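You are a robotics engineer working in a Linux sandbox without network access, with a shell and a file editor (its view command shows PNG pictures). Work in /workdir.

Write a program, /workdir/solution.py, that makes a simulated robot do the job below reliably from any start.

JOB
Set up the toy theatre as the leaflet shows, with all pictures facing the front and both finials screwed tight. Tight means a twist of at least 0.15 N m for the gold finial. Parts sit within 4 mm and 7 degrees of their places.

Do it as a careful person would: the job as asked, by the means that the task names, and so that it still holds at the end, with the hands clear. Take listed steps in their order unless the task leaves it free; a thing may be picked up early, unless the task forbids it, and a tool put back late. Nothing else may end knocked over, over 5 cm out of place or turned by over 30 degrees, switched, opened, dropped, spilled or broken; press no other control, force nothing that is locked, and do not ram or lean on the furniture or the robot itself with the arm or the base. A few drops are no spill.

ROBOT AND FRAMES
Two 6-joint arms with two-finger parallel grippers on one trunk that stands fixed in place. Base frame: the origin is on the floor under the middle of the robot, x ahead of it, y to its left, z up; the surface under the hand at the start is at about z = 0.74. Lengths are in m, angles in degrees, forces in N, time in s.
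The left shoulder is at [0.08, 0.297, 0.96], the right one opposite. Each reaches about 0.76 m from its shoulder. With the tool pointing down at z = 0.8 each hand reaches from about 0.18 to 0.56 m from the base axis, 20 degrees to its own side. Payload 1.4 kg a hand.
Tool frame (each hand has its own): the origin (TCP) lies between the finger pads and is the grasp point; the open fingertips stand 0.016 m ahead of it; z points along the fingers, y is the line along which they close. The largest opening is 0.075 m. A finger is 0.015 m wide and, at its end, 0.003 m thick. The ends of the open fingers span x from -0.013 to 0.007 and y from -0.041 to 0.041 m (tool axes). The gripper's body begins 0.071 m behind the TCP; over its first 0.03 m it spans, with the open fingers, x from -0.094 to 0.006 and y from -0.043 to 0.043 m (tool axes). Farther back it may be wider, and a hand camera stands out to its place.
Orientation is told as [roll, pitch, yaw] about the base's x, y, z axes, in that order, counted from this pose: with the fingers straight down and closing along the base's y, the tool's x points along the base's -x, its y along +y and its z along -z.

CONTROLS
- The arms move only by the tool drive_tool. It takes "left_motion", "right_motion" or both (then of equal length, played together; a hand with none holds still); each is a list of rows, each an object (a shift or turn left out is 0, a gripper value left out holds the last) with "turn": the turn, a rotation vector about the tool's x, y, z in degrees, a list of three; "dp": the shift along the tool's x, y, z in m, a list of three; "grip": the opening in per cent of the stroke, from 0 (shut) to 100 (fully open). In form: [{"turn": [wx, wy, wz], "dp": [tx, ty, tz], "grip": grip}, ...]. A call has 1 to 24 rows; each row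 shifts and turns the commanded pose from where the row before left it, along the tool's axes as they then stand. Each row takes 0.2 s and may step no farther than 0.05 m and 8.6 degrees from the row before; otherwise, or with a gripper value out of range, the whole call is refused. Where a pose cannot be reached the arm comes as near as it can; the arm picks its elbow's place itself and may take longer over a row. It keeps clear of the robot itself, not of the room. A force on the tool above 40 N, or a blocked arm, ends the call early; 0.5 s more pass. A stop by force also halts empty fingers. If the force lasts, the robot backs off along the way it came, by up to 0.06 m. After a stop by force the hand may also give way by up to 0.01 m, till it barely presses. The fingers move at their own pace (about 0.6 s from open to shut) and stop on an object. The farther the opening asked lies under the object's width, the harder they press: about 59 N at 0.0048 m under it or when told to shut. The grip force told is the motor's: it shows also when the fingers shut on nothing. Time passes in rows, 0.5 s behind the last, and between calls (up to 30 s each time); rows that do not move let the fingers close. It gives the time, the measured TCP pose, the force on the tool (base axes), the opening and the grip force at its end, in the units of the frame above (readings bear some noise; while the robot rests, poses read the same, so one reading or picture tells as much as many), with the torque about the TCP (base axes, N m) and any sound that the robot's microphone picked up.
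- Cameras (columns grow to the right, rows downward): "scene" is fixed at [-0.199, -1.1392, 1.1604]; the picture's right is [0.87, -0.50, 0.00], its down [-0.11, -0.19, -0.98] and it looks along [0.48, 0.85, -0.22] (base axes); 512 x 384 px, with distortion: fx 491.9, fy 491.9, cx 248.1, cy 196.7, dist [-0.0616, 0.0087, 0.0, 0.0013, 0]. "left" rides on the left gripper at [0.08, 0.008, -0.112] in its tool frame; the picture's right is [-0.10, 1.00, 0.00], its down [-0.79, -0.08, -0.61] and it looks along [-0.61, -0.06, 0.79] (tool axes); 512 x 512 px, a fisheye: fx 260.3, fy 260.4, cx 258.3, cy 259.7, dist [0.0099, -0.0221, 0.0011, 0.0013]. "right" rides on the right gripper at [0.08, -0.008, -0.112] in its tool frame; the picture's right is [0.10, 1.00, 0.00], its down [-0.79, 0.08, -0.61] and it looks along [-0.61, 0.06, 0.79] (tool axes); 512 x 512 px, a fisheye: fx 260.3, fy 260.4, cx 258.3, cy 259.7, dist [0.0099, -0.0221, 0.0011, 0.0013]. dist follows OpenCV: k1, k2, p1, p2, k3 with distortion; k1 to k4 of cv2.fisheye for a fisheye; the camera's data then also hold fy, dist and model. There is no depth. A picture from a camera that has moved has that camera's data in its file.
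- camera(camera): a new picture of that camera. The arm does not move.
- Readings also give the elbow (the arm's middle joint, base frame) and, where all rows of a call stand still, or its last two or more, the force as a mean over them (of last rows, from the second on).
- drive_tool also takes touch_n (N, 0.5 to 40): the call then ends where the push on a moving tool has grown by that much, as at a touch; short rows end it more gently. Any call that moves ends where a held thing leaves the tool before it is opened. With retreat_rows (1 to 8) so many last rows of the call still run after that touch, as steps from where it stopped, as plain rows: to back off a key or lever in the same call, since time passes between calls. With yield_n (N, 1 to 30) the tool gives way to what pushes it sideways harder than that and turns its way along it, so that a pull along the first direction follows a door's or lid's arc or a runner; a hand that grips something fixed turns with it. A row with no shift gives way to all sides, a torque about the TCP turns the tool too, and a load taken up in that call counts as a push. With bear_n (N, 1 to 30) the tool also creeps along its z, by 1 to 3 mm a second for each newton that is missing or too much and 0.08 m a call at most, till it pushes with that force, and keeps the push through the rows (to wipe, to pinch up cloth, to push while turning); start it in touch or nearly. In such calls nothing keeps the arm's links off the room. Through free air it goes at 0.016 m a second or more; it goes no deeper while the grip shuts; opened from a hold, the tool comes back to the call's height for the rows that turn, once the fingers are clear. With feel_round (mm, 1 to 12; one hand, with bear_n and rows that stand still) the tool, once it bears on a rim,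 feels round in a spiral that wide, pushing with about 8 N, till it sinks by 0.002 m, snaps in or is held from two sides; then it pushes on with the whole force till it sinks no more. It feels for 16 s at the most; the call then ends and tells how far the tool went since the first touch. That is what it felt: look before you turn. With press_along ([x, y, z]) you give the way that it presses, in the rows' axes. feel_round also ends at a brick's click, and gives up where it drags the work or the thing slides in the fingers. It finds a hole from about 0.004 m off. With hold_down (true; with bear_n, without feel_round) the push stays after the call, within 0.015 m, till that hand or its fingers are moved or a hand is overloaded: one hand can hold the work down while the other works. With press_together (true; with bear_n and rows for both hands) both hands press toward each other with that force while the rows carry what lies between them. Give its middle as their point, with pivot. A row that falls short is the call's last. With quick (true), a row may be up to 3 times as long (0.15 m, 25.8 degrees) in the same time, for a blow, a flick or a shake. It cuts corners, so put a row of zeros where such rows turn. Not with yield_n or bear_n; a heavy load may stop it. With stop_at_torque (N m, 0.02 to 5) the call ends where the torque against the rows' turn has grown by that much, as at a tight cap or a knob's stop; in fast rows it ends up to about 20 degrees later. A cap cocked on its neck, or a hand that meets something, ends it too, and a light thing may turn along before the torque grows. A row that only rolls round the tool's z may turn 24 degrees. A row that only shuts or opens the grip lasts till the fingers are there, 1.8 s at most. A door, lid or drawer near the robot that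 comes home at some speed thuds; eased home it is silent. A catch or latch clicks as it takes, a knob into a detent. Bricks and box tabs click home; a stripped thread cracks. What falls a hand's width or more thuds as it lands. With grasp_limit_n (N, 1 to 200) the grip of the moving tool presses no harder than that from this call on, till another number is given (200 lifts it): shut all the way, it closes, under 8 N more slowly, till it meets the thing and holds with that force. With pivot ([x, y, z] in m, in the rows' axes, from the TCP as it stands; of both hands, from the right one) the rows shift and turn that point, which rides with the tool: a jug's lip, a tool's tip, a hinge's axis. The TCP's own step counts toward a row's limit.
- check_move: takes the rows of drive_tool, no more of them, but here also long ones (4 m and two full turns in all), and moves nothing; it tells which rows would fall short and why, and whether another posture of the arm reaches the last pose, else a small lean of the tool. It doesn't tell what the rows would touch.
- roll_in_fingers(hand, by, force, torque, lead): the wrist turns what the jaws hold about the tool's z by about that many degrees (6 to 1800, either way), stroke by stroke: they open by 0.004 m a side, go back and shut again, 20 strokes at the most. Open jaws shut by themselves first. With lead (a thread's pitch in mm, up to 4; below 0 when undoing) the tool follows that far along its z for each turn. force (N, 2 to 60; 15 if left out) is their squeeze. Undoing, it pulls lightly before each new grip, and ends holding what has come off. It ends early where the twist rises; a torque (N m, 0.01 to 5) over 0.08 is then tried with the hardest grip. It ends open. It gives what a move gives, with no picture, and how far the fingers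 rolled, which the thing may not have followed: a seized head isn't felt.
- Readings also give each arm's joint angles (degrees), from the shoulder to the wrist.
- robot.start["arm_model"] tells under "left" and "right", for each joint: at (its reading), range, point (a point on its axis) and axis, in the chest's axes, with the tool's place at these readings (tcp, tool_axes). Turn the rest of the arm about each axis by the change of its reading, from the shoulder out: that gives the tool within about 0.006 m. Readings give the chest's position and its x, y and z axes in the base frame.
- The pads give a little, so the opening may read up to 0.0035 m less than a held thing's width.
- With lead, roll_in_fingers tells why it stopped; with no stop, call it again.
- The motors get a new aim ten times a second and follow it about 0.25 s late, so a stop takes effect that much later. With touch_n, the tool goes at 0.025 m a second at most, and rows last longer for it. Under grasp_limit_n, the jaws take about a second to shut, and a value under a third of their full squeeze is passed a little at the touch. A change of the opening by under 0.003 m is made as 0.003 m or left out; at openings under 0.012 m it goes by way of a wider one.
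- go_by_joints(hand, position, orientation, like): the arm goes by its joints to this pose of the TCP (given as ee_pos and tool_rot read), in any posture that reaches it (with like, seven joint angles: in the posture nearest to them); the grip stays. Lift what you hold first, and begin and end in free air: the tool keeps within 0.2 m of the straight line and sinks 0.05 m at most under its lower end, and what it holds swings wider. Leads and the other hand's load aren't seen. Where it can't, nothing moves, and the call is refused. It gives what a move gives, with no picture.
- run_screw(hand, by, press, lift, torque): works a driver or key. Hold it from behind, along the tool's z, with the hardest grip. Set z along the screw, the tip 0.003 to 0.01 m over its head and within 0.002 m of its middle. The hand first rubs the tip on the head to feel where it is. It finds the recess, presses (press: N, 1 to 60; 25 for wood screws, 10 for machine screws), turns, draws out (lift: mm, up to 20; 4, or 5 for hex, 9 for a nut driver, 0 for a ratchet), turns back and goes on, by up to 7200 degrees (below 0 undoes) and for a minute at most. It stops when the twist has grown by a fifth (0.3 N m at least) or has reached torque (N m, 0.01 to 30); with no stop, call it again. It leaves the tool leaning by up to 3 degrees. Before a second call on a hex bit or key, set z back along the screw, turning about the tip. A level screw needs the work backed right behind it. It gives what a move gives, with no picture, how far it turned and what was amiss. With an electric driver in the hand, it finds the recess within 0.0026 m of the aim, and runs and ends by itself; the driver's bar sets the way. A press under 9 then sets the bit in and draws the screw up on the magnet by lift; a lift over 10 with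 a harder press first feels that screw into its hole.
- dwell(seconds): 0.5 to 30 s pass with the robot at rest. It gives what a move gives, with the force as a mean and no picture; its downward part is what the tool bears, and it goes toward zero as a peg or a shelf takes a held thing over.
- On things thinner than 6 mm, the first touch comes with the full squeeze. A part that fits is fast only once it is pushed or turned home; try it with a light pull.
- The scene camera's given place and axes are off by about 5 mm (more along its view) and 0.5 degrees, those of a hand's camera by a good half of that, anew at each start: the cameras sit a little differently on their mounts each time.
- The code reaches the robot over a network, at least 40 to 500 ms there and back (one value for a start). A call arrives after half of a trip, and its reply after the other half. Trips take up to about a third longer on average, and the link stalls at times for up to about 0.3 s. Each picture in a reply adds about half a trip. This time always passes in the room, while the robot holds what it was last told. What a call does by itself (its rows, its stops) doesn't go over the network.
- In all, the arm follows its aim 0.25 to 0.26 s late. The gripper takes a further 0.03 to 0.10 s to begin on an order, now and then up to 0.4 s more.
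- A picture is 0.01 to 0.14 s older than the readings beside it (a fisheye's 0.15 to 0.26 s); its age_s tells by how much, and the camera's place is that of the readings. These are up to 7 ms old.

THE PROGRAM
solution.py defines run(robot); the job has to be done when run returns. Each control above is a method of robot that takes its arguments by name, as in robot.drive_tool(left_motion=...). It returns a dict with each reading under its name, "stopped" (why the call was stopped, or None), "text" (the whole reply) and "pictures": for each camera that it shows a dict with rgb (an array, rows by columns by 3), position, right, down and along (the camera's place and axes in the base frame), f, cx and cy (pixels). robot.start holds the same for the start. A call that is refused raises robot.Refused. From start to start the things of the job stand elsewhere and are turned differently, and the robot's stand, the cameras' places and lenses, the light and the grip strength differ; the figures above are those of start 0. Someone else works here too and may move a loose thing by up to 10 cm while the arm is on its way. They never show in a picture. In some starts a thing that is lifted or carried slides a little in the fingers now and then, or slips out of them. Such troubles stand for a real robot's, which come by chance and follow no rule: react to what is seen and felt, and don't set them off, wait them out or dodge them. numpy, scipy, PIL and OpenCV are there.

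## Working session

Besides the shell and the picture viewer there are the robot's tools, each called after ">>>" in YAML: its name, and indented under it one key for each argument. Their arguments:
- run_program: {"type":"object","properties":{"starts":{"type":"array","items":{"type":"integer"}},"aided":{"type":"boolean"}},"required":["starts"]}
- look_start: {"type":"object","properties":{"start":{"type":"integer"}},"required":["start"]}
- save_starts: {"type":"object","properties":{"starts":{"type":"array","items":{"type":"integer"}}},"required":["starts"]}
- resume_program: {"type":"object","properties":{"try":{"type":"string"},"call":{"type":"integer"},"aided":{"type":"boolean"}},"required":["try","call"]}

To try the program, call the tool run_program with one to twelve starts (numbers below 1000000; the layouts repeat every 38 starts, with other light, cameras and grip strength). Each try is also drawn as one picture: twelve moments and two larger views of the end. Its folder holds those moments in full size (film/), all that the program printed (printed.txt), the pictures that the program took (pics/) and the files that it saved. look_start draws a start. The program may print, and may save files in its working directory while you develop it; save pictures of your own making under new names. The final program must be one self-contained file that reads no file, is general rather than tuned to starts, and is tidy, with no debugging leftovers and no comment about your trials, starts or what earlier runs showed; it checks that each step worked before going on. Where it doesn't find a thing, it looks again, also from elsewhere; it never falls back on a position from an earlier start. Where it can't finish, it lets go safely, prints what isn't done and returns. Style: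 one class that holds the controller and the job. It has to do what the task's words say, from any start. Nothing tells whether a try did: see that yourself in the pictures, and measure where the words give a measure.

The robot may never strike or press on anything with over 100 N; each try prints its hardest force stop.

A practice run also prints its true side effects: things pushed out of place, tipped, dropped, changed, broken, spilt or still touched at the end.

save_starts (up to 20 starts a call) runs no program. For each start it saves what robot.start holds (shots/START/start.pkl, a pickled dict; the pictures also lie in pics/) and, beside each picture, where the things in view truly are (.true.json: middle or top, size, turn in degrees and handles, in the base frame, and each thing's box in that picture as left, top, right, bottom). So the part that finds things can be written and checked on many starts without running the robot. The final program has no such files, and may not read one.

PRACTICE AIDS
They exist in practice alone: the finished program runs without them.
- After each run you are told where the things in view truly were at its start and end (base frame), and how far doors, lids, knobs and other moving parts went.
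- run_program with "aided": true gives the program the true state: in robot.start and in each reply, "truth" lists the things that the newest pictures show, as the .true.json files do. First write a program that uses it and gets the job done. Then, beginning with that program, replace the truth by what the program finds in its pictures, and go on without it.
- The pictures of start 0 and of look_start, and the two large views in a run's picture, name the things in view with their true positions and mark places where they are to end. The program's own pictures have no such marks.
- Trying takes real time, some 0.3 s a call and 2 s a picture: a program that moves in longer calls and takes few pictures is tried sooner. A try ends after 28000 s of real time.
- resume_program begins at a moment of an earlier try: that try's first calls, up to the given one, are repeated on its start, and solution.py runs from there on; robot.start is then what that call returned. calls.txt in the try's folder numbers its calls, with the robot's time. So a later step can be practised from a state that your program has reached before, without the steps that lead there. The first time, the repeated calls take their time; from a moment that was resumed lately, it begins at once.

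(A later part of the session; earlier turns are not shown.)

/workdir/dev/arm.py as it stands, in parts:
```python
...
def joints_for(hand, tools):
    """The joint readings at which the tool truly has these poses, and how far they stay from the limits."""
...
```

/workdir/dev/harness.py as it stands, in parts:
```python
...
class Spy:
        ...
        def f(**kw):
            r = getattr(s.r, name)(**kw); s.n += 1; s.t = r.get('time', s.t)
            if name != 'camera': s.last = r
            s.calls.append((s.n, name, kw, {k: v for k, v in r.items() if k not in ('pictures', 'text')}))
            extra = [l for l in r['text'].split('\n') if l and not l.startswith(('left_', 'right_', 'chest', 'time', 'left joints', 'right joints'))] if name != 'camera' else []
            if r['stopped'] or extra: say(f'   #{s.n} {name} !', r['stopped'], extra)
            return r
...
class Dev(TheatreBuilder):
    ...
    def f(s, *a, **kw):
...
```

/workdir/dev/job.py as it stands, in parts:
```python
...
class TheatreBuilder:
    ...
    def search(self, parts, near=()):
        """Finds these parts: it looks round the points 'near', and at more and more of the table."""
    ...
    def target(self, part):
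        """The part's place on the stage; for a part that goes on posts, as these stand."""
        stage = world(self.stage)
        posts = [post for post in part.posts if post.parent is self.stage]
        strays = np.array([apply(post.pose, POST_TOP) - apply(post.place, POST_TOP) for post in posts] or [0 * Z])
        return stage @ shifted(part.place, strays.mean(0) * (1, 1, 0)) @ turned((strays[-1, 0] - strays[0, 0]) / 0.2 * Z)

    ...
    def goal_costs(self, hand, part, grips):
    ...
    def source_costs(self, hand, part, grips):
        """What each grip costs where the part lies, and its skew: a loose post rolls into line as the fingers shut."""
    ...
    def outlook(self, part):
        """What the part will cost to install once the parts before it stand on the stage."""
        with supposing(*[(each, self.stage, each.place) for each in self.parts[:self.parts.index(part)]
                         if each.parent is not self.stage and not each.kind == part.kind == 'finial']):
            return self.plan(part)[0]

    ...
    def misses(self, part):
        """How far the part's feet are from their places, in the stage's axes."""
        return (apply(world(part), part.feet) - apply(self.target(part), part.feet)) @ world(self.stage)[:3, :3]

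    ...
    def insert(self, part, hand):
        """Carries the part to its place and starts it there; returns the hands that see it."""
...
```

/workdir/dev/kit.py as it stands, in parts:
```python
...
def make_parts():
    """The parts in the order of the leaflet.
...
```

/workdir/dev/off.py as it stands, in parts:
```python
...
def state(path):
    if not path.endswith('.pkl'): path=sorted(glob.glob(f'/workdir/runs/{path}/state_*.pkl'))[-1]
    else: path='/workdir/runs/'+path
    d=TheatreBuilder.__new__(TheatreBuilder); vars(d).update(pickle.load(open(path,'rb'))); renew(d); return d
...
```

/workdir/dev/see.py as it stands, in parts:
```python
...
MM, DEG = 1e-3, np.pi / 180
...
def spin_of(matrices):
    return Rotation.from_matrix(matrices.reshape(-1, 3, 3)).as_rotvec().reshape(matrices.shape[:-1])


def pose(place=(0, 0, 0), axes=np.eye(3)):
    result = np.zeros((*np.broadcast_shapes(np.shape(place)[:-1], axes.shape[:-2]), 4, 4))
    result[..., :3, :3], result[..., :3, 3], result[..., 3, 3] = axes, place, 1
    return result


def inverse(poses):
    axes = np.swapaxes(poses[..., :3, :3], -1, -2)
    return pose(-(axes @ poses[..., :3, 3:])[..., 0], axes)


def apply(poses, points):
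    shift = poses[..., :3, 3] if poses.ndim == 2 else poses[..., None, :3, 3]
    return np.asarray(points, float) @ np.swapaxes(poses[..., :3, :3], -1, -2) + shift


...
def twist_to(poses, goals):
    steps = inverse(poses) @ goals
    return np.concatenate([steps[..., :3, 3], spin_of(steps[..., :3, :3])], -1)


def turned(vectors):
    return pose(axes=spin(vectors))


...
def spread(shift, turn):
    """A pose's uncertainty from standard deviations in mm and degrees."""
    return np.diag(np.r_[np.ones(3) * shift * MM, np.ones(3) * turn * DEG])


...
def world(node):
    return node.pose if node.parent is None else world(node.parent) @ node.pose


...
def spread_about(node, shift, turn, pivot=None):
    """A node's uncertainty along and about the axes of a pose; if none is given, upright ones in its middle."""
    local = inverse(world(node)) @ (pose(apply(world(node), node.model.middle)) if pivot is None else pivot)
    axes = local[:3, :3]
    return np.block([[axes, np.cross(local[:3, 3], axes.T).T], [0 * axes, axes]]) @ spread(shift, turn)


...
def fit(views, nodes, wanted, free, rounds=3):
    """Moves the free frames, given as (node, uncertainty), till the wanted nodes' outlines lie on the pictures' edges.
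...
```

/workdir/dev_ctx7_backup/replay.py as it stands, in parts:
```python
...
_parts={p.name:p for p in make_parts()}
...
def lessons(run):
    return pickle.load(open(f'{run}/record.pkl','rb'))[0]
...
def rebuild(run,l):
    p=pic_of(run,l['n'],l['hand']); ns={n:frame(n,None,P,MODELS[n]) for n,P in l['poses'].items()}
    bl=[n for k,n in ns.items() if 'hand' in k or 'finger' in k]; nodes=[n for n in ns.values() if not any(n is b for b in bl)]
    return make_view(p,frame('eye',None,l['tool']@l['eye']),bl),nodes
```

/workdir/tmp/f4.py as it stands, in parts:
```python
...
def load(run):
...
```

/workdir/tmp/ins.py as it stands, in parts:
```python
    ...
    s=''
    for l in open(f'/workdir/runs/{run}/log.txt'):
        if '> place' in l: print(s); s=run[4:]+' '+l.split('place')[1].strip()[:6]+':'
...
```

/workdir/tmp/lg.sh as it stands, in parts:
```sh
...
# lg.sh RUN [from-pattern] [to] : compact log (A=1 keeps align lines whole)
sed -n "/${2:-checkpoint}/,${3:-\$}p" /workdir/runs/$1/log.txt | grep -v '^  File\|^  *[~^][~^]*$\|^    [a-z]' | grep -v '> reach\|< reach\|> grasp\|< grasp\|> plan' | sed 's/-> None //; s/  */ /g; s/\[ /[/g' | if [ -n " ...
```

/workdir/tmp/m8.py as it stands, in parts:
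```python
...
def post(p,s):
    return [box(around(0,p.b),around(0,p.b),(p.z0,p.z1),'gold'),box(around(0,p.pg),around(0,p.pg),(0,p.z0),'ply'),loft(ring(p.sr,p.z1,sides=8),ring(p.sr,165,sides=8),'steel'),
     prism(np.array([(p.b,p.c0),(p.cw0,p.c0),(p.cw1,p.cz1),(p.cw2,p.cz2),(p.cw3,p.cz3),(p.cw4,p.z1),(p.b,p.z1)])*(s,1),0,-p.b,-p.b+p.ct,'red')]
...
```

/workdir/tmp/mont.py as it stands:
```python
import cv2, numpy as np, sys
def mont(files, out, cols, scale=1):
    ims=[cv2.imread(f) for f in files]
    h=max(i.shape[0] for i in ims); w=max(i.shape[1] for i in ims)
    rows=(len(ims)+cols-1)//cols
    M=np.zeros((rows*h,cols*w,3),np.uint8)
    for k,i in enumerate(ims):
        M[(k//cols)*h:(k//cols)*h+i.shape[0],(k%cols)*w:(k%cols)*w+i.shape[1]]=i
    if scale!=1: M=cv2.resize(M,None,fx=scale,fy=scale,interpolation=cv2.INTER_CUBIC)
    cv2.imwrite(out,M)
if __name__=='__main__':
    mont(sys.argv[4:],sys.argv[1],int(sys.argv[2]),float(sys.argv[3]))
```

```bash
cd /workdir && python tmp/mont.py tmp/m.png 2 0.7 runs/031_start50/ov/1003_left.jpg runs/031_start74/ov/449_*.jpg runs/031_start75/ov/1200_left.jpg runs/031_start75/ov/1201_right.jpg; cat > tmp/t6.py <<'E'
import sys; sys.path.insert(0,'/workdir/dev')
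from off import *
import __main__; __main__.Thing=Thing
d=state('031_start75/state_1201.pkl')
for p in d.parts: print(p.name,(d.misses(p)*1e3).ravel(),spin_of((inverse(d.target(p))@world(p))[:3,:3])/DEG)
d=state('031_start74/state_444.pkl'); p=d.P['arch']; print(world(p).round(2), d.board.pose.round(3))
for h in d.hands:
    c=d.source_costs(h,p,p.grips)[0]; print(h.name,np.isfinite(c).sum(),c.min(), 'goal',np.isfinite(d.goal_costs(h,p,p.grips)).sum(), 'reach',(joints_for(h,world(p)@p.grips.poses)[1]>2*DEG).sum())
d=state('031_start74/state_008.pkl'); p=d.P['arch']; print(world(p).round(2)); print(d.outlook(p))
for h in d.hands:
    c=d.source_costs(h,p,p.grips)[0]; print(h.name,np.isfinite(c).sum(),c.min())
E
python tmp/t6.py
```

```text
flower bank [-1.7 -1.8  1.1 -1.8 -1.8  1.7] [-0.4  2.8 -0. ]
creature [-0.1 -1.1  0.1 -0.2 -1.1  0.5] [-0.4  0.3 -0.1]
pine tree [-0.2  1.4  0.7 -0.1  1.4  0.5] [0.5 0.3 0.1]
oak tree [0.2 0.1 0.8 0.1 0.1 0.7] [ 0.2  0.  -0.2]
tower [-0.1 -1.  -0.4  0.1 -1.  -0.3] [-0.2  0.1  0.3]
mountain [-0.2 -0.2 -0.1 -0.1 -0.2 -0.1] [0.  0.2 0. ]
night sky [ 0.3 -0.1  0.6  0.2 -0.1  0.6] [-0.   0.1 -0.1]
left post [-0.  -0.1 -0.  -0.  -0.1 -0.1] [ 0.2 -0.2  0.1]
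right post [ 0.2  0.1  0.8 -0.3  0.1  0.8] [-0.3 -0.1 -2.8]
arch [-1.4 -1.2 -1.6  1.2 -1.1  0.9] [-0.7 -0.1  0.7]
right finial [-0.3  0.3 -0.5 -0.3  0.3 -0.5] [ -0.   -0.1 -71.7]
left finial [0.1 0.3 0.9 0.1 0.3 0.9] [   0.3    0.2 -113.9]
[[ 0.8 -0.2  0.6  0.3]
 [ 0.1  1.   0.1  0. ]
 [-0.6  0.   0.8  0.8]
 [ 0.   0.   0.   1. ]] [[ 1.  -0.   0.   0.5]
 [ 0.   1.   0.   0. ]
 [ 0.   0.   1.   0.8]
 [ 0.   0.   0.   1. ]]
left 0 inf goal 90 reach 94
right 0 inf goal 79 reach 111
[[ 0.9 -0.2  0.5  0.4]
 [ 0.1  1.   0.1  0. ]
 [-0.5  0.   0.9  0.8]
 [ 0.   0.   0.   1. ]]
2.7588661141783124
left 7 0.13970506653300227
right 4 1.2081036985100395[ WARN:0@0.013] global loadsave.cpp:275 findDecoder imread_('runs/031_start74/ov/449_*.jpg'): can't open/read file: check file path/integrity
Traceback (most recent call last):
  File "/workdir/tmp/mont.py", line 12, in <module>
    mont(sys.argv[4:],sys.argv[1],int(sys.argv[2]),float(sys.argv[3]))
    ~~~~^^^^^^^^^^^^^^^^^^^^^^^^^^^^^^^^^^^^^^^^^^^^^^^^^^^^^^^^^^^^^^
  File "/workdir/tmp/mont.py", line 4, in mont
    h=max(i.shape[0] for i in ims); w=max(i.shape[1] for i in ims)
  File "/workdir/tmp/mont.py", line 4, in <genexpr>
    h=max(i.shape[0] for i in ims); w=max(i.shape[1] for i in ims)
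          ^^^^^^^
AttributeError: 'NoneType' object has no attribute 'shape'
```

View /workdir/tmp/m.png

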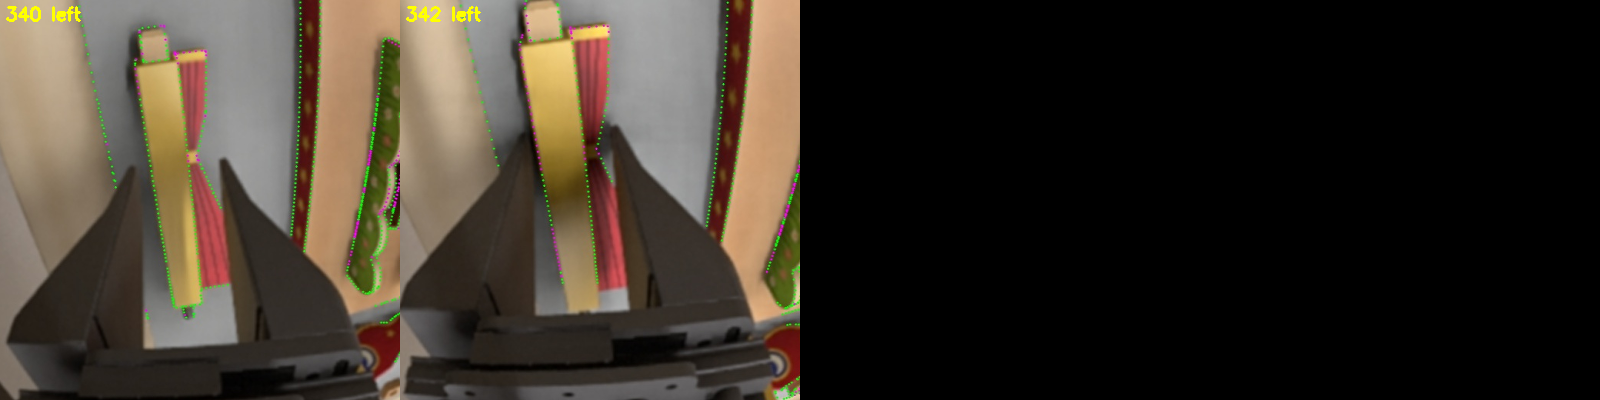

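```bash
cd /workdir && ls runs/031_start74/ov | tail -32 | head -8 | tr '\n' ' '; python tmp/mont.py tmp/m.png 2 0.7 runs/031_start50/ov/1003_left.jpg $(ls runs/031_start74/ov/45[0-7]* | head -1) runs/031_start75/ov/1200_left.jpg runs/031_start75/ov/1201_right.jpg
```

```text
414_right.jpg 416_left.jpg 417_right.jpg 419_left.jpg 420_right.jpg 426_left.jpg 429_left.jpg 430_right.jpg 
```

View /workdir/tmp/m.png

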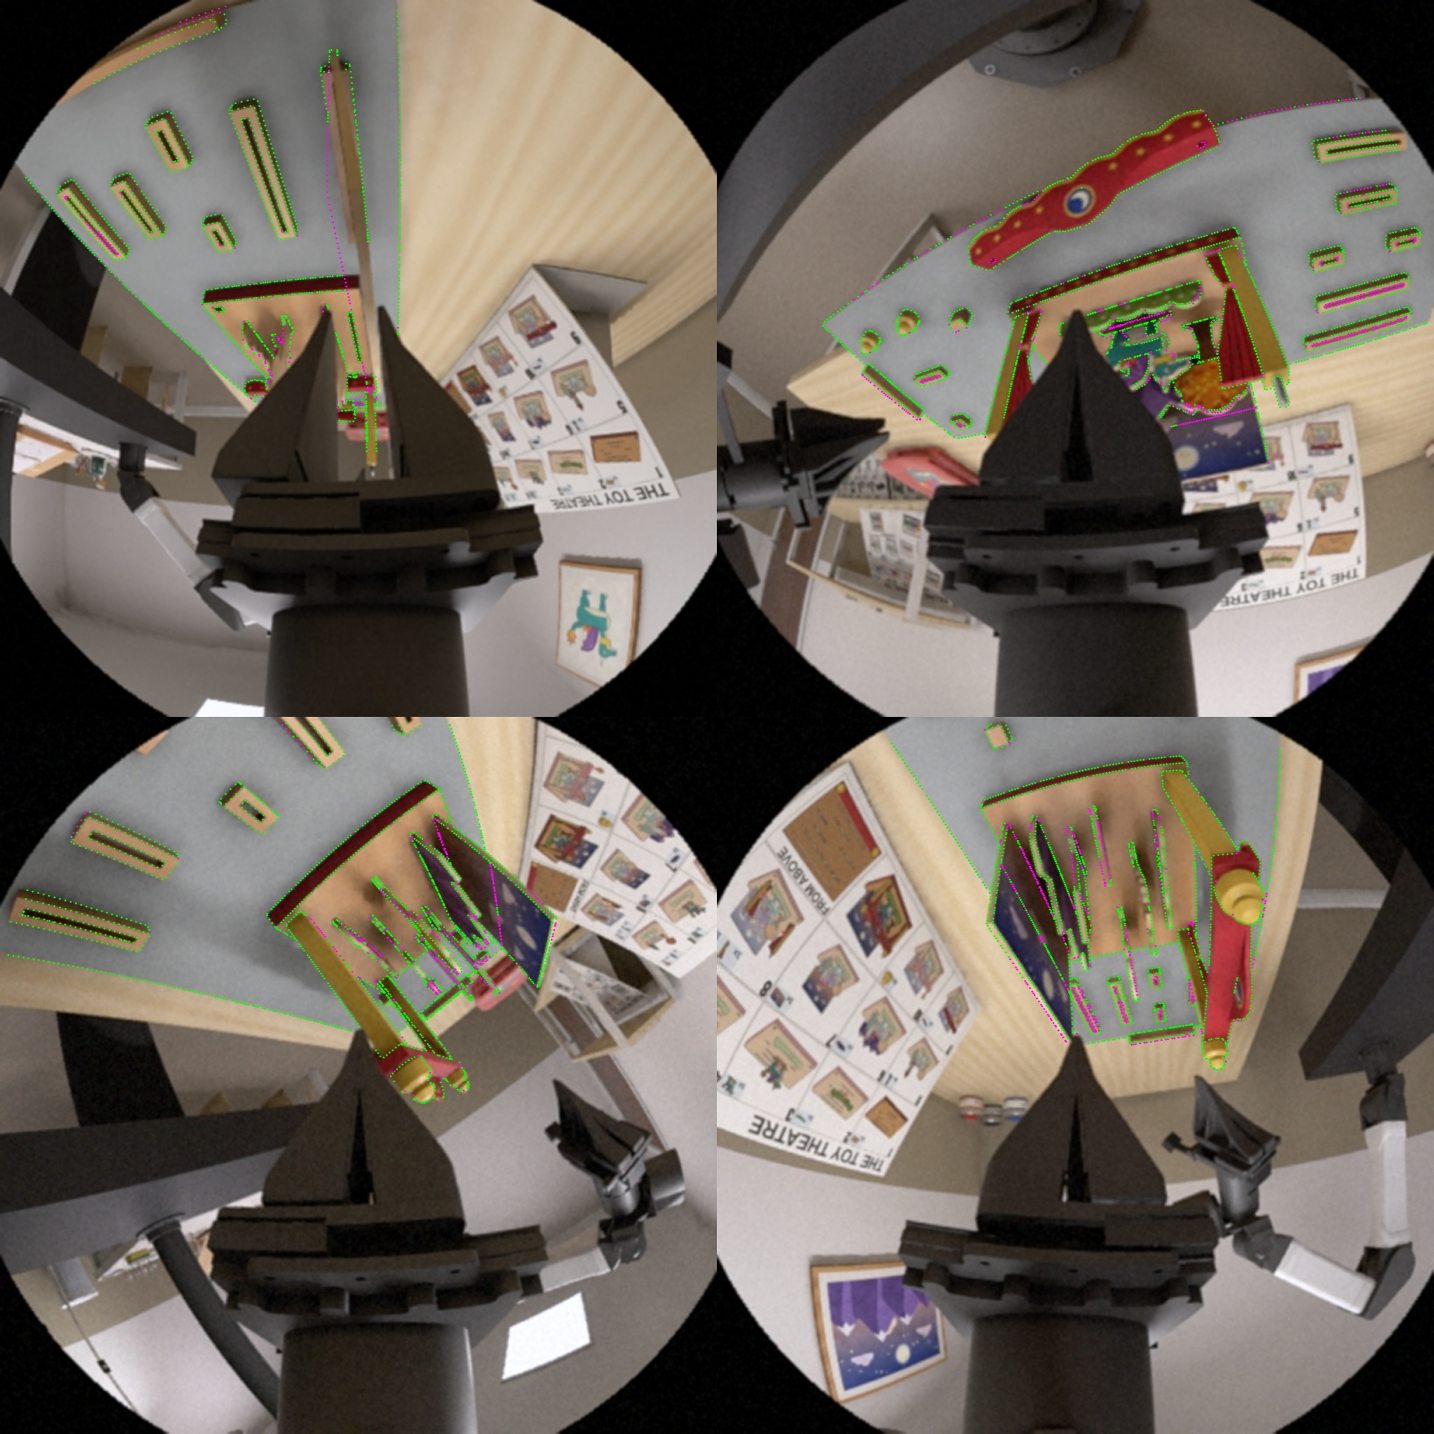

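```bash
cd /workdir && cat dev/replay.py; grep -n "def spread" -A9 dev/see.py | head -50; grep -n "def attach\|def supposing\|def frozen" -A8 dev/see.py | head -40
```

```text
import sys,pickle,glob,json,os; sys.path.insert(0,'/workdir/dev')
from job import *
from PIL import Image
_parts={p.name:p for p in make_parts()}
MODELS={**{n:p.model for n,p in _parts.items()},'board':board_model(),'stage':stage_model(),'table':table_model()}
for h in('left','right'):
    MODELS[h+' hand']=palm_model()
    for k in(1,-1): MODELS[f'{h} finger {k}']=finger_model(k)
def lessons(run):
    return pickle.load(open(f'{run}/record.pkl','rb'))[0]
def pic_of(run,n,hand):
    L=[l for l in lessons(run) if l['n']>0]; fs=sorted(glob.glob(f'{run}/pics/*.png')); calls=pickle.load(open(f'{run}/record.pkl','rb'))[1]
    cams=[c[0] for c in calls if c[1]=='camera']; fs=[f for f in fs if not os.path.basename(f).startswith('000')]
    f=fs[cams.index(n)]; assert hand in f,(f,hand)
    p=json.load(open(f[:-4]+'.json')); p['rgb']=np.array(Image.open(f).convert('RGB')); return p
def rebuild(run,l):
    p=pic_of(run,l['n'],l['hand']); ns={n:frame(n,None,P,MODELS[n]) for n,P in l['poses'].items()}
    bl=[n for k,n in ns.items() if 'hand' in k or 'finger' in k]; nodes=[n for n in ns.values() if not any(n is b for b in bl)]
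    return make_view(p,frame('eye',None,l['tool']@l['eye']),bl),nodes
74:def spread(shift, turn):
75-    """A pose's uncertainty from standard deviations in mm and degrees."""
76-    return np.diag(np.r_[np.ones(3) * shift * MM, np.ones(3) * turn * DEG])
77-
78-
79:def spread_flat(shift, turn):
80-    """The same for a thing that can only slide on a level top."""
81-    return spread(shift, turn)[:, [0, 1, 5]]
82-
83-
84-# ---------------------------------------------------------------- solids
85-
86-PAINTS = {  # as they look where the board is an even grey of 135
87-    'unknown': (128, 128, 128), 'table': (185, 160, 126), 'board': (135, 135, 135), 'wood': (197, 147, 103),
88-    'rack': (91, 64, 38), 'hole': (19, 10, 5), 'ply': (165, 138, 100), 'hand': (36, 33, 31), 'red': (140, 38, 39),
--
216:def spread_about(node, shift, turn, pivot=None):
217-    """A node's uncertainty along and about the axes of a pose; if none is given, upright ones in its middle."""
218-    local = inverse(world(node)) @ (pose(apply(world(node), node.model.middle)) if pivot is None else pivot)
219-    axes = local[:3, :3]
220-    return np.block([[axes, np.cross(local[:3, 3], axes.T).T], [0 * axes, axes]]) @ spread(shift, turn)
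221-
222-
223-def tone(rgb):
224-    """Two hues that shading doesn't change, and the brightness."""
225-    red, green, blue = np.moveaxis(np.log(np.maximum(rgb, 0) + 12.0), -1, 0)
197:def attach(node, parent):
198-    node.parent, node.pose = parent, inverse(world(parent)) @ world(node)
199-
200-
201-@contextmanager
202:def supposing(*changes):
203-    """Lets nodes stand elsewhere for a while; each change is a node, its parent and its pose."""
204-    before = [(node, node.parent, node.pose) for node, _, _ in changes]
205-    for node, parent, place in changes:
206-        node.parent, node.pose = parent, place
207-    yield
208-    for node, parent, place in before:
209-        node.parent, node.pose = parent, place
210-
--
212:def frozen(node):
213-    return frame(node.name, None, world(node), node.model)
214-
215-
216-def spread_about(node, shift, turn, pivot=None):
217-    """A node's uncertainty along and about the axes of a pose; if none is given, upright ones in its middle."""
218-    local = inverse(world(node)) @ (pose(apply(world(node), node.model.middle)) if pivot is None else pivot)
219-    axes = local[:3, :3]
220-    return np.block([[axes, np.cross(local[:3, 3], axes.T).T], [0 * axes, axes]]) @ spread(shift, turn)
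```

```bash
cd /workdir && cat > tmp/t7.py <<'E'
import sys; sys.path.insert(0,'/workdir/dev')
from replay import *
import __main__; __main__.Thing=Thing
np.set_printoptions(precision=1,suppress=True,linewidth=200)
run='runs/031_start50'; L=lessons(run)
for n in (1001,1003):
    l=[x for x in L if x['n']==n][0]; v,nodes=rebuild(run,l); N={x.name:x for x in nodes}; p=N['night sky']
    home=world(N['board'])@_parts['night sky'].homes[0] if 0 else world(N['board'])@make_parts()[6].homes[0]
    for t in (-5,-2.5,0,2.5,5):
        p.pose=home@turned(t*DEG*Y)
        r=fit([v],nodes,[p],[(p,spread_about(p,0.5,(0.4,2,0.7),world(p)))])
        print(n,t,r.count,round(r.share['night sky'],2),twist_to(home,p.pose)*np.r_[[1e3]*3,[1/DEG]*3])
E
python tmp/t7.py
cat > tmp/t8.py <<'E'
import sys; sys.path.insert(0,'/workdir/dev')
from replay import *
import __main__; __main__.Thing=Thing
np.set_printoptions(precision=1,suppress=True,linewidth=200)
P={p.name:p for p in make_parts()}
def go(run,side,ns):
  run='runs/'+run; L=lessons(run)
  for group in ns:
    ls=[[x for x in L if x['n']==n][-1] for n in group]; built=[rebuild(run,l) for l in ls]; nodes=built[-1][1]; views=[b[0] for b in built]
    N={x.name:x for x in nodes}; f,post,arch,st=N[side+' finial'],N[side+' post'],N['arch'],N['stage']; S=world(st); sy=1 if side=='left' else -1
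    def rep():
        a=apply(inverse(S),np.array([world(f)[:3,3],apply(world(post),156*MM*Z),apply(world(arch),np.array([0,sy*.1,.008]))]))*1e3
        return f'f-post {a[0]-a[1]} f-arch {a[0]-a[2]}'
    s0=rep()
    free=[(v.eye,spread(1.5,0.4)) for v in views]+[(f,spread_about(f,1.5,0.2)),(post,spread_about(post,0.25,(0.75,1,0.35),world(post))),(arch,spread_about(arch,1.5,(0.7,1.5,0.7)))]
    r=fit(views,nodes,[N['board'],st,f,post,arch],free)
    print(group,s0,'| with arch',rep(),{k:(r.count[k],round(r.share[k],2)) for k in (f.name,post.name,'arch')})
def after(run,side,k=4):
    txt=open(f'runs/{run}/log.txt').read().split('\n'); i=[j for j,t in enumerate(txt) if f'> screw {side} finial' in t][0]; out=[]
    for t in txt[i:]:
        if '< screw' in t or '!!' in t: break
        if 'align ok' in t:
            n=int(t.split('#')[1].split()[0]); two=t.count('(',0,t.index('{'))==2; out.append((n-1,n) if two else (n,))
    print(run,side); go(run,side,out[::max(1,len(out)//k)])
for run,side in (('030_start8','right'),('030_start8','left'),('031_start75','right'),('031_start75','left'),('031_start67','right')):
    try: after(run,side)
    except Exception as e: print('err',e)
E
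python tmp/t8.py
```

```text
1001 -5 {'night sky': 222} 0.25 [ 0.6 -0.  -0.   0.  -5.  -1.4]
1001 -2.5 {'night sky': 227} 0.26 [ 0.5  0.  -0.  -0.  -4.2 -1.4]
1001 0 {'night sky': 191} 0.21 [ 0.1  0.  -0.  -0.   2.  -0.1]
1001 2.5 {'night sky': 114} 0.14 [-0.2  0.   0.  -0.   0.5  0. ]
1001 5 {'night sky': 113} 0.15 [-0.2  0.   0.   0.   1.   0.3]
030_start8 right
err ('runs/030_start8/pics/418_left.png', 'right')
030_start8 left
err ('runs/030_start8/pics/536_left.png', 'right')
031_start75 right
(889,) f-post [ 2.2 -2.8  4.6] f-arch [-1.7  1.3  5.3] | with arch f-post [ 3.1 -1.8  4.3] f-arch [-1.9  2.2  5.2] {'right finial': (62, 0.48), 'right post': (54, 0.44), 'arch': (45, 0.09)}
err ('runs/031_start75/pics/837_left.png', 'right')
031_start75 left
(1091, 1092) f-post [-0.6  1.3  7.5] f-arch [-1.  -0.2  7.1] | with arch f-post [3.2 3.4 7.5] f-arch [-0.4  0.9  7.4] {'left finial': (144, 0.2), 'left post': (282, 0.28), 'arch': (228, 0.04)}
(1111, 1112) f-post [-0.9  2.1  5.9] f-arch [-1.2  0.3  5.6] | with arch f-post [3.1 3.5 6. ] f-arch [-1.4  0.4  6.3] {'left finial': (137, 0.24), 'left post': (275, 0.27), 'arch': (227, 0.05)}
(1131, 1132) f-post [-0.9  1.7  4.8] f-arch [-1.1 -0.5  4.5] | with arch f-post [4.  4.1 4.5] f-arch [0.3 0.7 4.8] {'left finial': (136, 0.24), 'left post': (269, 0.32), 'arch': (228, 0.06)}
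(1151, 1152) f-post [-1.1  2.4  3.2] f-arch [-1.5 -0.4  2.9] | with arch f-post [2.9 4.8 3.3] f-arch [-1.1  0.7  2.8] {'left finial': (140, 0.24), 'left post': (272, 0.29), 'arch': (221, 0.04)}
(1171, 1172) f-post [-0.9  1.8  2.2] f-arch [-1.4 -1.   1.9] | with arch f-post [3.1 3.5 2.6] f-arch [-1.1 -0.1  1.8] {'left finial': (138, 0.23), 'left post': (278, 0.28), 'arch': (225, 0.04)}
031_start67 right
(504, 505) f-post [-0.5  0.8  5.7] f-arch [ 0.6 -0.8  5.5] | with arch f-post [-0.2  0.7  6. ] f-arch [0.1 0.5 6.5] {'right finial': (80, 0.9), 'right post': (216, 0.78), 'arch': (271, 0.9)}
(518, 519) f-post [-1.8  1.5  4.9] f-arch [ 0.7 -0.9  4.7] | with arch f-post [-0.9  1.3  4.9] f-arch [-0.4  0.5  4.9] {'right finial': (85, 0.88), 'right post': (216, 0.81), 'arch': (265, 0.89)}
(532, 533) f-post [-1.   1.4  3.7] f-arch [ 0.8 -0.9  3.6] | with arch f-post [-1.   1.4  3.6] f-arch [-0.1  0.4  3.7] {'right finial': (84, 0.93), 'right post': (216, 0.82), 'arch': (265, 0.87)}
(546, 547) f-post [-1.9  1.9  2.4] f-arch [ 0.8 -0.9  2.2] | with arch f-post [-1.4  1.6  2.2] f-arch [-0.1  0.7  2.3] {'right finial': (85, 0.96), 'right post': (218, 0.82), 'arch': (259, 0.9)}
(560, 561) f-post [-2.1  2.   1. ] f-arch [ 0.7 -0.9  0.9] | with arch f-post [-1.9  1.9  1.1] f-arch [0.2 0.2 1.2] {'right finial': (84, 0.96), 'right post': (210, 0.87), 'arch': (262, 0.89)}
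(566, 567) f-post [-0.7  1.1  0.5] f-arch [ 1.1 -0.8  0.4] | with arch f-post [-0.7  1.   0.6] f-arch [-0.7 -0.   1. ] {'right finial': (83, 0.98), 'right post': (210, 0.82), 'arch': (273, 0.9)}Traceback (most recent call last):
  File "/workdir/tmp/t7.py", line 7, in <module>
    l=[x for x in L if x['n']==n][0]; v,nodes=rebuild(run,l); N={x.name:x for x in nodes}; p=N['night sky']
                                              ~~~~~~~^^^^^^^
  File "/workdir/dev/replay.py", line 17, in rebuild
    p=pic_of(run,l['n'],l['hand']); ns={n:frame(n,None,P,MODELS[n]) for n,P in l['poses'].items()}
  File "/workdir/dev/replay.py", line 14, in pic_of
    f=fs[cams.index(n)]; assert hand in f,(f,hand)
                                ^^^^^^^^^
AssertionError: ('runs/031_start50/pics/544_right.png', 'left')
```

```bash
cd /workdir && for r in 031_start50 031_start75 031_start67 030_start8; do echo $r $(ls runs/$r/pics/*.png | wc -l) $(grep -c camera runs/$r/calls.txt) $(ls runs/$r/pics/*.png | sort -V | sed -n '1p;4p;5p;$p' | xargs -n1 basename); done; grep camera runs/031_start50/calls.txt | sed -n '1,2p;$p' | cut -c1-150; head -c 600 runs/031_start50/pics/544_right.json; du -sh runs; df -h /workdir | tail -1
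```

```text
031_start50 747 744 000_left.png 004_right.png 007_right.png 1581_left.png
031_start75 535 532 000_left.png 004_right.png 008_right.png 1299_right.png
031_start67 323 320 000_left.png 004_right.png 008_right.png 803_left.png
030_start8 63 227 396_left.png 403_right.png 408_right.png 694_right.png
3 8.2 s camera
5 14.6 s camera
1514 2655.4 s camera
{"position": [0.349, 0.1069, 0.9098], "right": [0.6091, 0.4402, 0.6596], "down": [-0.2218, -0.7041, 0.6746], "along": [0.7614, -0.5572, -0.3314], "f": 260.3, "cx": 258.3, "cy": 259.7, "fy": 260.4, "dist": [0.0099, -0.0221, 0.0011, 0.0013], "model": "fisheye", "age_s": 0.168}5.6G	runs
/dev/vda        252G  7.3G   74G   9% /
```

```bash
cd /workdir && python - <<'E'
s=open('dev/replay.py').read()
s=s.replace("fs=sorted(glob.glob(f'{run}/pics/*.png'))","fs=sorted(glob.glob(f'{run}/pics/*.png'),key=lambda f:int(os.path.basename(f).split('_')[0]))")
s=s.replace("f=fs[cams.index(n)];","f=fs[cams.index(n)-len(cams)];")
s=s.replace("def lessons(run):\n    return pickle.load(open(f'{run}/record.pkl','rb'))[0]","import functools\n@functools.cache\ndef record(run): return pickle.load(open(f'{run}/record.pkl','rb'))\ndef lessons(run): return record(run)[0]")
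s=s.replace("calls=pickle.load(open(f'{run}/record.pkl','rb'))[1]","calls=record(run)[1]")
open('dev/replay.py','w').write(s)
E
python tmp/t7.py; sed -i "s/('030_start8','right'),('030_start8','left'),//; s/,('031_start67','right'))/,)/" tmp/t8.py; python tmp/t8.py
```

```text
1001 -5 {'night sky': 221} 0.52 [-0.1 -0.1  0.   0.1 -7.8  0.6]
1001 -2.5 {'night sky': 190} 0.42 [ 0.1 -0.  -0.   0.   2.  -0. ]
1001 0 {'night sky': 128} 0.55 [ 0.6 -0.1  0.   0.1  1.6  0.5]
1001 2.5 {'night sky': 202} 0.86 [-0.5 -0.   0.  -0.   4.7  0. ]
1001 5 {'night sky': 205} 0.85 [-0.6 -0.   0.  -0.1  4.7  0. ]
1003 -5 {'night sky': 220} 0.17 [ 0.  -0.2  0.   0.1 -5.5 -1.2]
1003 -2.5 {'night sky': 225} 0.17 [ 0.2 -0.1  0.   0.1 -3.  -0.7]
1003 0 {'night sky': 192} 0.59 [-0.2 -0.1  0.1  0.1  4.7  0.2]
1003 2.5 {'night sky': 196} 0.6 [-0.1 -0.1  0.1  0.1  4.7  0.3]
1003 5 {'night sky': 199} 0.62 [-0.2 -0.1  0.   0.1  4.7  0.1]
031_start75 right
(889,) f-post [ 2.2 -2.8  4.6] f-arch [-1.7  1.3  5.3] | with arch f-post [ 2.1 -2.8  4.4] f-arch [-1.2  2.1  4.1] {'right finial': (64, 0.97), 'right post': (54, 0.94), 'arch': (48, 0.98)}
(916,) f-post [ 2.  -2.6  2.8] f-arch [-1.8  1.5  3.4] | with arch f-post [ 1.9 -2.6  2.5] f-arch [-1.7  2.3  2.5] {'right finial': (63, 0.98), 'right post': (50, 0.92), 'arch': (46, 1.0)}
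(943,) f-post [ 2.3 -2.7  1.5] f-arch [-1.8  1.5  2.2] | with arch f-post [ 2.1 -2.6  1.2] f-arch [-1.5  2.   0.8] {'right finial': (64, 0.97), 'right post': (54, 0.93), 'arch': (48, 0.96)}
(970,) f-post [ 2.2 -2.6  0.4] f-arch [-1.8  1.4  1.1] | with arch f-post [ 2.2 -2.6  0.3] f-arch [-1.7  1.8 -0.1] {'right finial': (61, 1.0), 'right post': (51, 0.92), 'arch': (49, 1.0)}
(997,) f-post [ 1.9 -2.6 -0.7] f-arch [-1.8  1.5 -0.1] | with arch f-post [ 2.  -2.9 -0.6] f-arch [-1.5  1.4 -1. ] {'right finial': (58, 1.0), 'right post': (54, 0.94), 'arch': (51, 1.0)}
031_start75 left
(1091, 1092) f-post [-0.6  1.3  7.5] f-arch [-1.  -0.2  7.1] | with arch f-post [-0.9  2.   6.6] f-arch [-0.7  1.4  6.7] {'left finial': (146, 0.69), 'left post': (276, 0.92), 'arch': (220, 0.9)}
(1111, 1112) f-post [-0.9  2.1  5.9] f-arch [-1.2  0.3  5.6] | with arch f-post [-0.9  2.3  5.6] f-arch [-1.1  2.   3.8] {'left finial': (141, 0.67), 'left post': (281, 0.91), 'arch': (221, 0.83)}
(1131, 1132) f-post [-0.9  1.7  4.8] f-arch [-1.1 -0.5  4.5] | with arch f-post [-0.6  1.5  4.5] f-arch [-1.1  1.1  2.4] {'left finial': (137, 0.69), 'left post': (280, 0.91), 'arch': (219, 0.83)}
(1151, 1152) f-post [-1.1  2.4  3.2] f-arch [-1.5 -0.4  2.9] | with arch f-post [-0.9  2.3  2.9] f-arch [-1.4  1.4  0.7] {'left finial': (133, 0.7), 'left post': (282, 0.9), 'arch': (220, 0.77)}
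(1171, 1172) f-post [-0.9  1.8  2.2] f-arch [-1.4 -1.   1.9] | with arch f-post [-0.5  1.1  2.1] f-arch [-0.  -0.5  1.9] {'left finial': (139, 0.71), 'left post': (273, 0.9), 'arch': (215, 0.82)}
```

```bash
cd /workdir && cat > tmp/t9.py <<'E'
import re,sys,numpy as np,collections
np.set_printoptions(precision=1,suppress=True,linewidth=200)
R=collections.defaultdict(list); shares=[]
for run in sys.argv[1:]:
    t=open(f'/workdir/runs/{run}/log.txt').read().split('\n'); name=None; last=None; press=None
    for l in t:
        m=re.search(r'> (press_home|screw) (.*) (left|right) \[',l)
        if m: name=m.group(2)
        m=re.search(r'miss \[(.*)\] tilt \[(.*)\]',l)
        if m: last=np.array((m.group(1)+' '+m.group(2)).split(),float)
        if '< press_home' in l: press=last
        if '< install' in l and name: R[name].append((press,last)); name=None
        m=re.search(r"'stage': \((\d+), ([\d.]+)\)",l)
        if m and 'align ok' in l and int(m.group(1))>=25: shares.append((float(m.group(2)),int(m.group(1)),run,l.split()[0]))
for n,v in R.items():
    print(n)
    for a,b in v: print('   pressed',(a[:3]+a[3:6])/2 if a is not None else '','free',(b[:3]+b[3:6])/2,b[6:])
print(sorted(shares)[:25])
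E
python tmp/t9.py 031_start50 031_start67 031_start74 031_start75 | cut -c1-1200
```

```text
flower bank
   pressed [-1.5 -1.6  2. ] free [-1.4 -1.9  2.9] [ 0.1 -0.1 -0. ]
   pressed [0.2 0.4 0.8] free [-0.8  0.1  0.9] [0.2 1.7 0. ]
   pressed [-0.7 -1.3  0. ] free [-0.9 -1.4  0.6] [-0.5  1.4 -0. ]
   pressed [-1.3 -1.7  0.9] free [-0.9 -1.8  1.3] [-0.4  1.6 -0. ]
creature
   pressed [ 0.  -0.6  0.2] free [-0.1 -0.3  0.9] [ 0.2  0.1 -0. ]
   pressed [-0.1 -1.3  0.2] free [-0.1 -1.2  0.6] [-0.2  0.2  0. ]
   pressed [-0.3 -0.9  0.3] free [ 0.  -0.9  0.9] [-0.6  0.2  0. ]
   pressed [ 0.1 -0.7 -0.1] free [-0.3 -1.1  0.2] [-0.4  0.2 -0.1]
pine tree
   pressed [ 0.2 -0.2 -0.2] free [-0.3 -0.6  0.5] [-0.1  0.2  0.1]
   pressed [-0.2 -0.3  0.1] free [ 0.  -1.4  1.1] [-0.3  0.2  0. ]
   pressed [ 0.3 -0.2  7.9] free [-0.4 -0.5  0.9] [-0.1  0.2 -1.4]
   pressed [0.  0.5 0.3] free [-0.2  1.4  0.6] [0.4 0.3 0. ]
oak tree
   pressed [ 0.1 -1.4  0.9] free [ 0.  -1.3  1.2] [-0.3 -0.  -0.3]
   pressed [ 0.1 -0.2  0.3] free [-0.1 -0.3  0.7] [ 0.1  0.3 -0. ]
   pressed [-0.1 -0.2  0.4] free [-0.8 -0.   0.5] [-0.  -1.  -0.5]
   pressed [ 0.1 -0.   0.3] free [-0.1  0.1  0.8] [ 0.2  0.2 -0.1]
tower
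   pressed [ 0.5 -1.3 -0.8] free [ 0.1 -0.5  0.6] [-0.5  2.8 -0.4]
   pressed [ 0.3 -1.1 -0.5] free [ 0.1 -1.3  0.3] [-0.5 -0.1 -0.2]
   pressed [-0.1  0.3 -0.3] free [-0.2  0.  -0.1] [-0.1  0.   0.1]
   pressed [ 0.2 -1.1 -0.9] free [ 0.1 -1.  -0.4] [-0.2  0.  -0.1]
mountain
   pressed [0.3 0.  5.3] free [-0.9  0.2  6.4] [-0.3  0.7 -0.5]
   pressed [0.4 0.  6.1] free [-0.5 -0.3  7.2] [-0.3  0.2 -0.7]
   pressed [ 0.3 -0.1  1.6] free [-0.1 -0.3  2.1] [ 0.1 -0.  -0.1]
   pressed [ 0.1  0.1 -0.2] free [-0.2 -0.2 -0.1] [-0.   0.1  0. ]
night sky
   pressed [0.2 0.1 0.1] free [-0.6 -0.8  0.5] [-0.1  0.1 -0. ]
   pressed [0.  0.1 5.8] free [0.1 0.4 0.3] [ 0.2 -0.   0.1]
   pressed [1.  0.9 0. ] free [ 1.   1.9 -0. ] [ 0.5 -0.3 -0. ]
   pressed [ 0.2 -0.1  0.4] free [-0.  -0.1  1. ] [-0.1  0.1 -0. ]
left post
   pressed [ 0.2 -0.1 -0.2] free [0.1 0.1 0.1] [ 0.  -0.1  0.3]
   pressed [ 0.  -0.2 -0.6] free [ 0.   0.1 -0.2] [ 0.2 -0.   0.3]
   pressed [-0.1  0.9  0. ] free [ 0.2  0.5 -0.2] [ 0.2 -0.   0.3]
   pressed [ 0.1 -0.7 -0.7] free [-0.  -0.5 -0.7] [-0.3 -0.   0. ]
right post
   pressed [ 1.1 -1.1  9.8] free [ 0.9 -0.6 10.2] [ 0.1 -0.4 -0.2]
   pressed [ 0.1 -0.6  0.9] free [ 0.5 -0.2  0.9] [-0.5 -0.2 -0.3]
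   pressed [-0.1 -0.2 -0.2] free [ 0.  -0.2  0.1] [-0.1  0.1  0.3]
   pressed [ 0.4 -1.2  9.4] free [ 0.3 -0.8  9.8] [-1.  -0.  -1.3]
arch
   pressed [1.1 0.4 0.6] free [0.9 0.4 0.3] [ 0.1  0.2 -0.3]
   pressed [-0.1  0.1  0.5] free [-0.7  0.8  0.4] [-0.1 -0.6 -0.3]
   pressed [0.7 0.3 0.4] free [0.9 0.6 0.1] [-0.  -1.  -0.1]
right finial
   pressed [-0.1  0.1  0.5] free [-0.5  1.5  0.5] [   0.4    0.1 -179.7]
   pressed [0.7 0.3 0.4] free [ 0.2 -2.4 -1.1] [ -0.   -0.1 -71.7]
left finial
   pressed [0.7 0.3 0.4] free [-0.4  1.   0.7] [   0.3    0.2 -113.9]
[(0.03, 116, '031_start50', '#1418'), (0.05, 92, '031_start50', '#1445'), (0.06, 235, '031_start50', '#1493'), (0.07, 233, '031_start50', '#1486'), (0.08, 66, '031_start50', '#1464'), (0.09, 175, '031_start50', '#1447'), (0.09, 292, '031_start50', '#1396'), (0.1, 80, '031_start50', '#1491'), (0.1, 126, '031_start50', '#1462'), (0.1, 252, '031_start50', '#1415'), (0.1, 274, '031_start50', '#1428'), (0.1, 289, '031_start50', '#1390'), (0.11, 280, '031_start50', '#1468'), (0.12, 163, '031_start50', '#1422'), (0.13, 279, '031_start50', '#1458'), (0.14, 63, '031_start50', '#1471'), (0.14, 137, '031_start50', '#1443'), (0.14, 145, '031_start50', '#1450'), (0.15, 146, '031_start50', '#1420'), (0.15, 253, '031_start50', '#1426'), (0.17, 102, '031_start50', '#1489'), (0.17, 284, '031_start50', '#1430'), (0.17, 301, '031_start50', '#1364'), (0.21, 48, '031_start50', '#1473'), (0.21, 198, '031_start50', '#1440')]
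```

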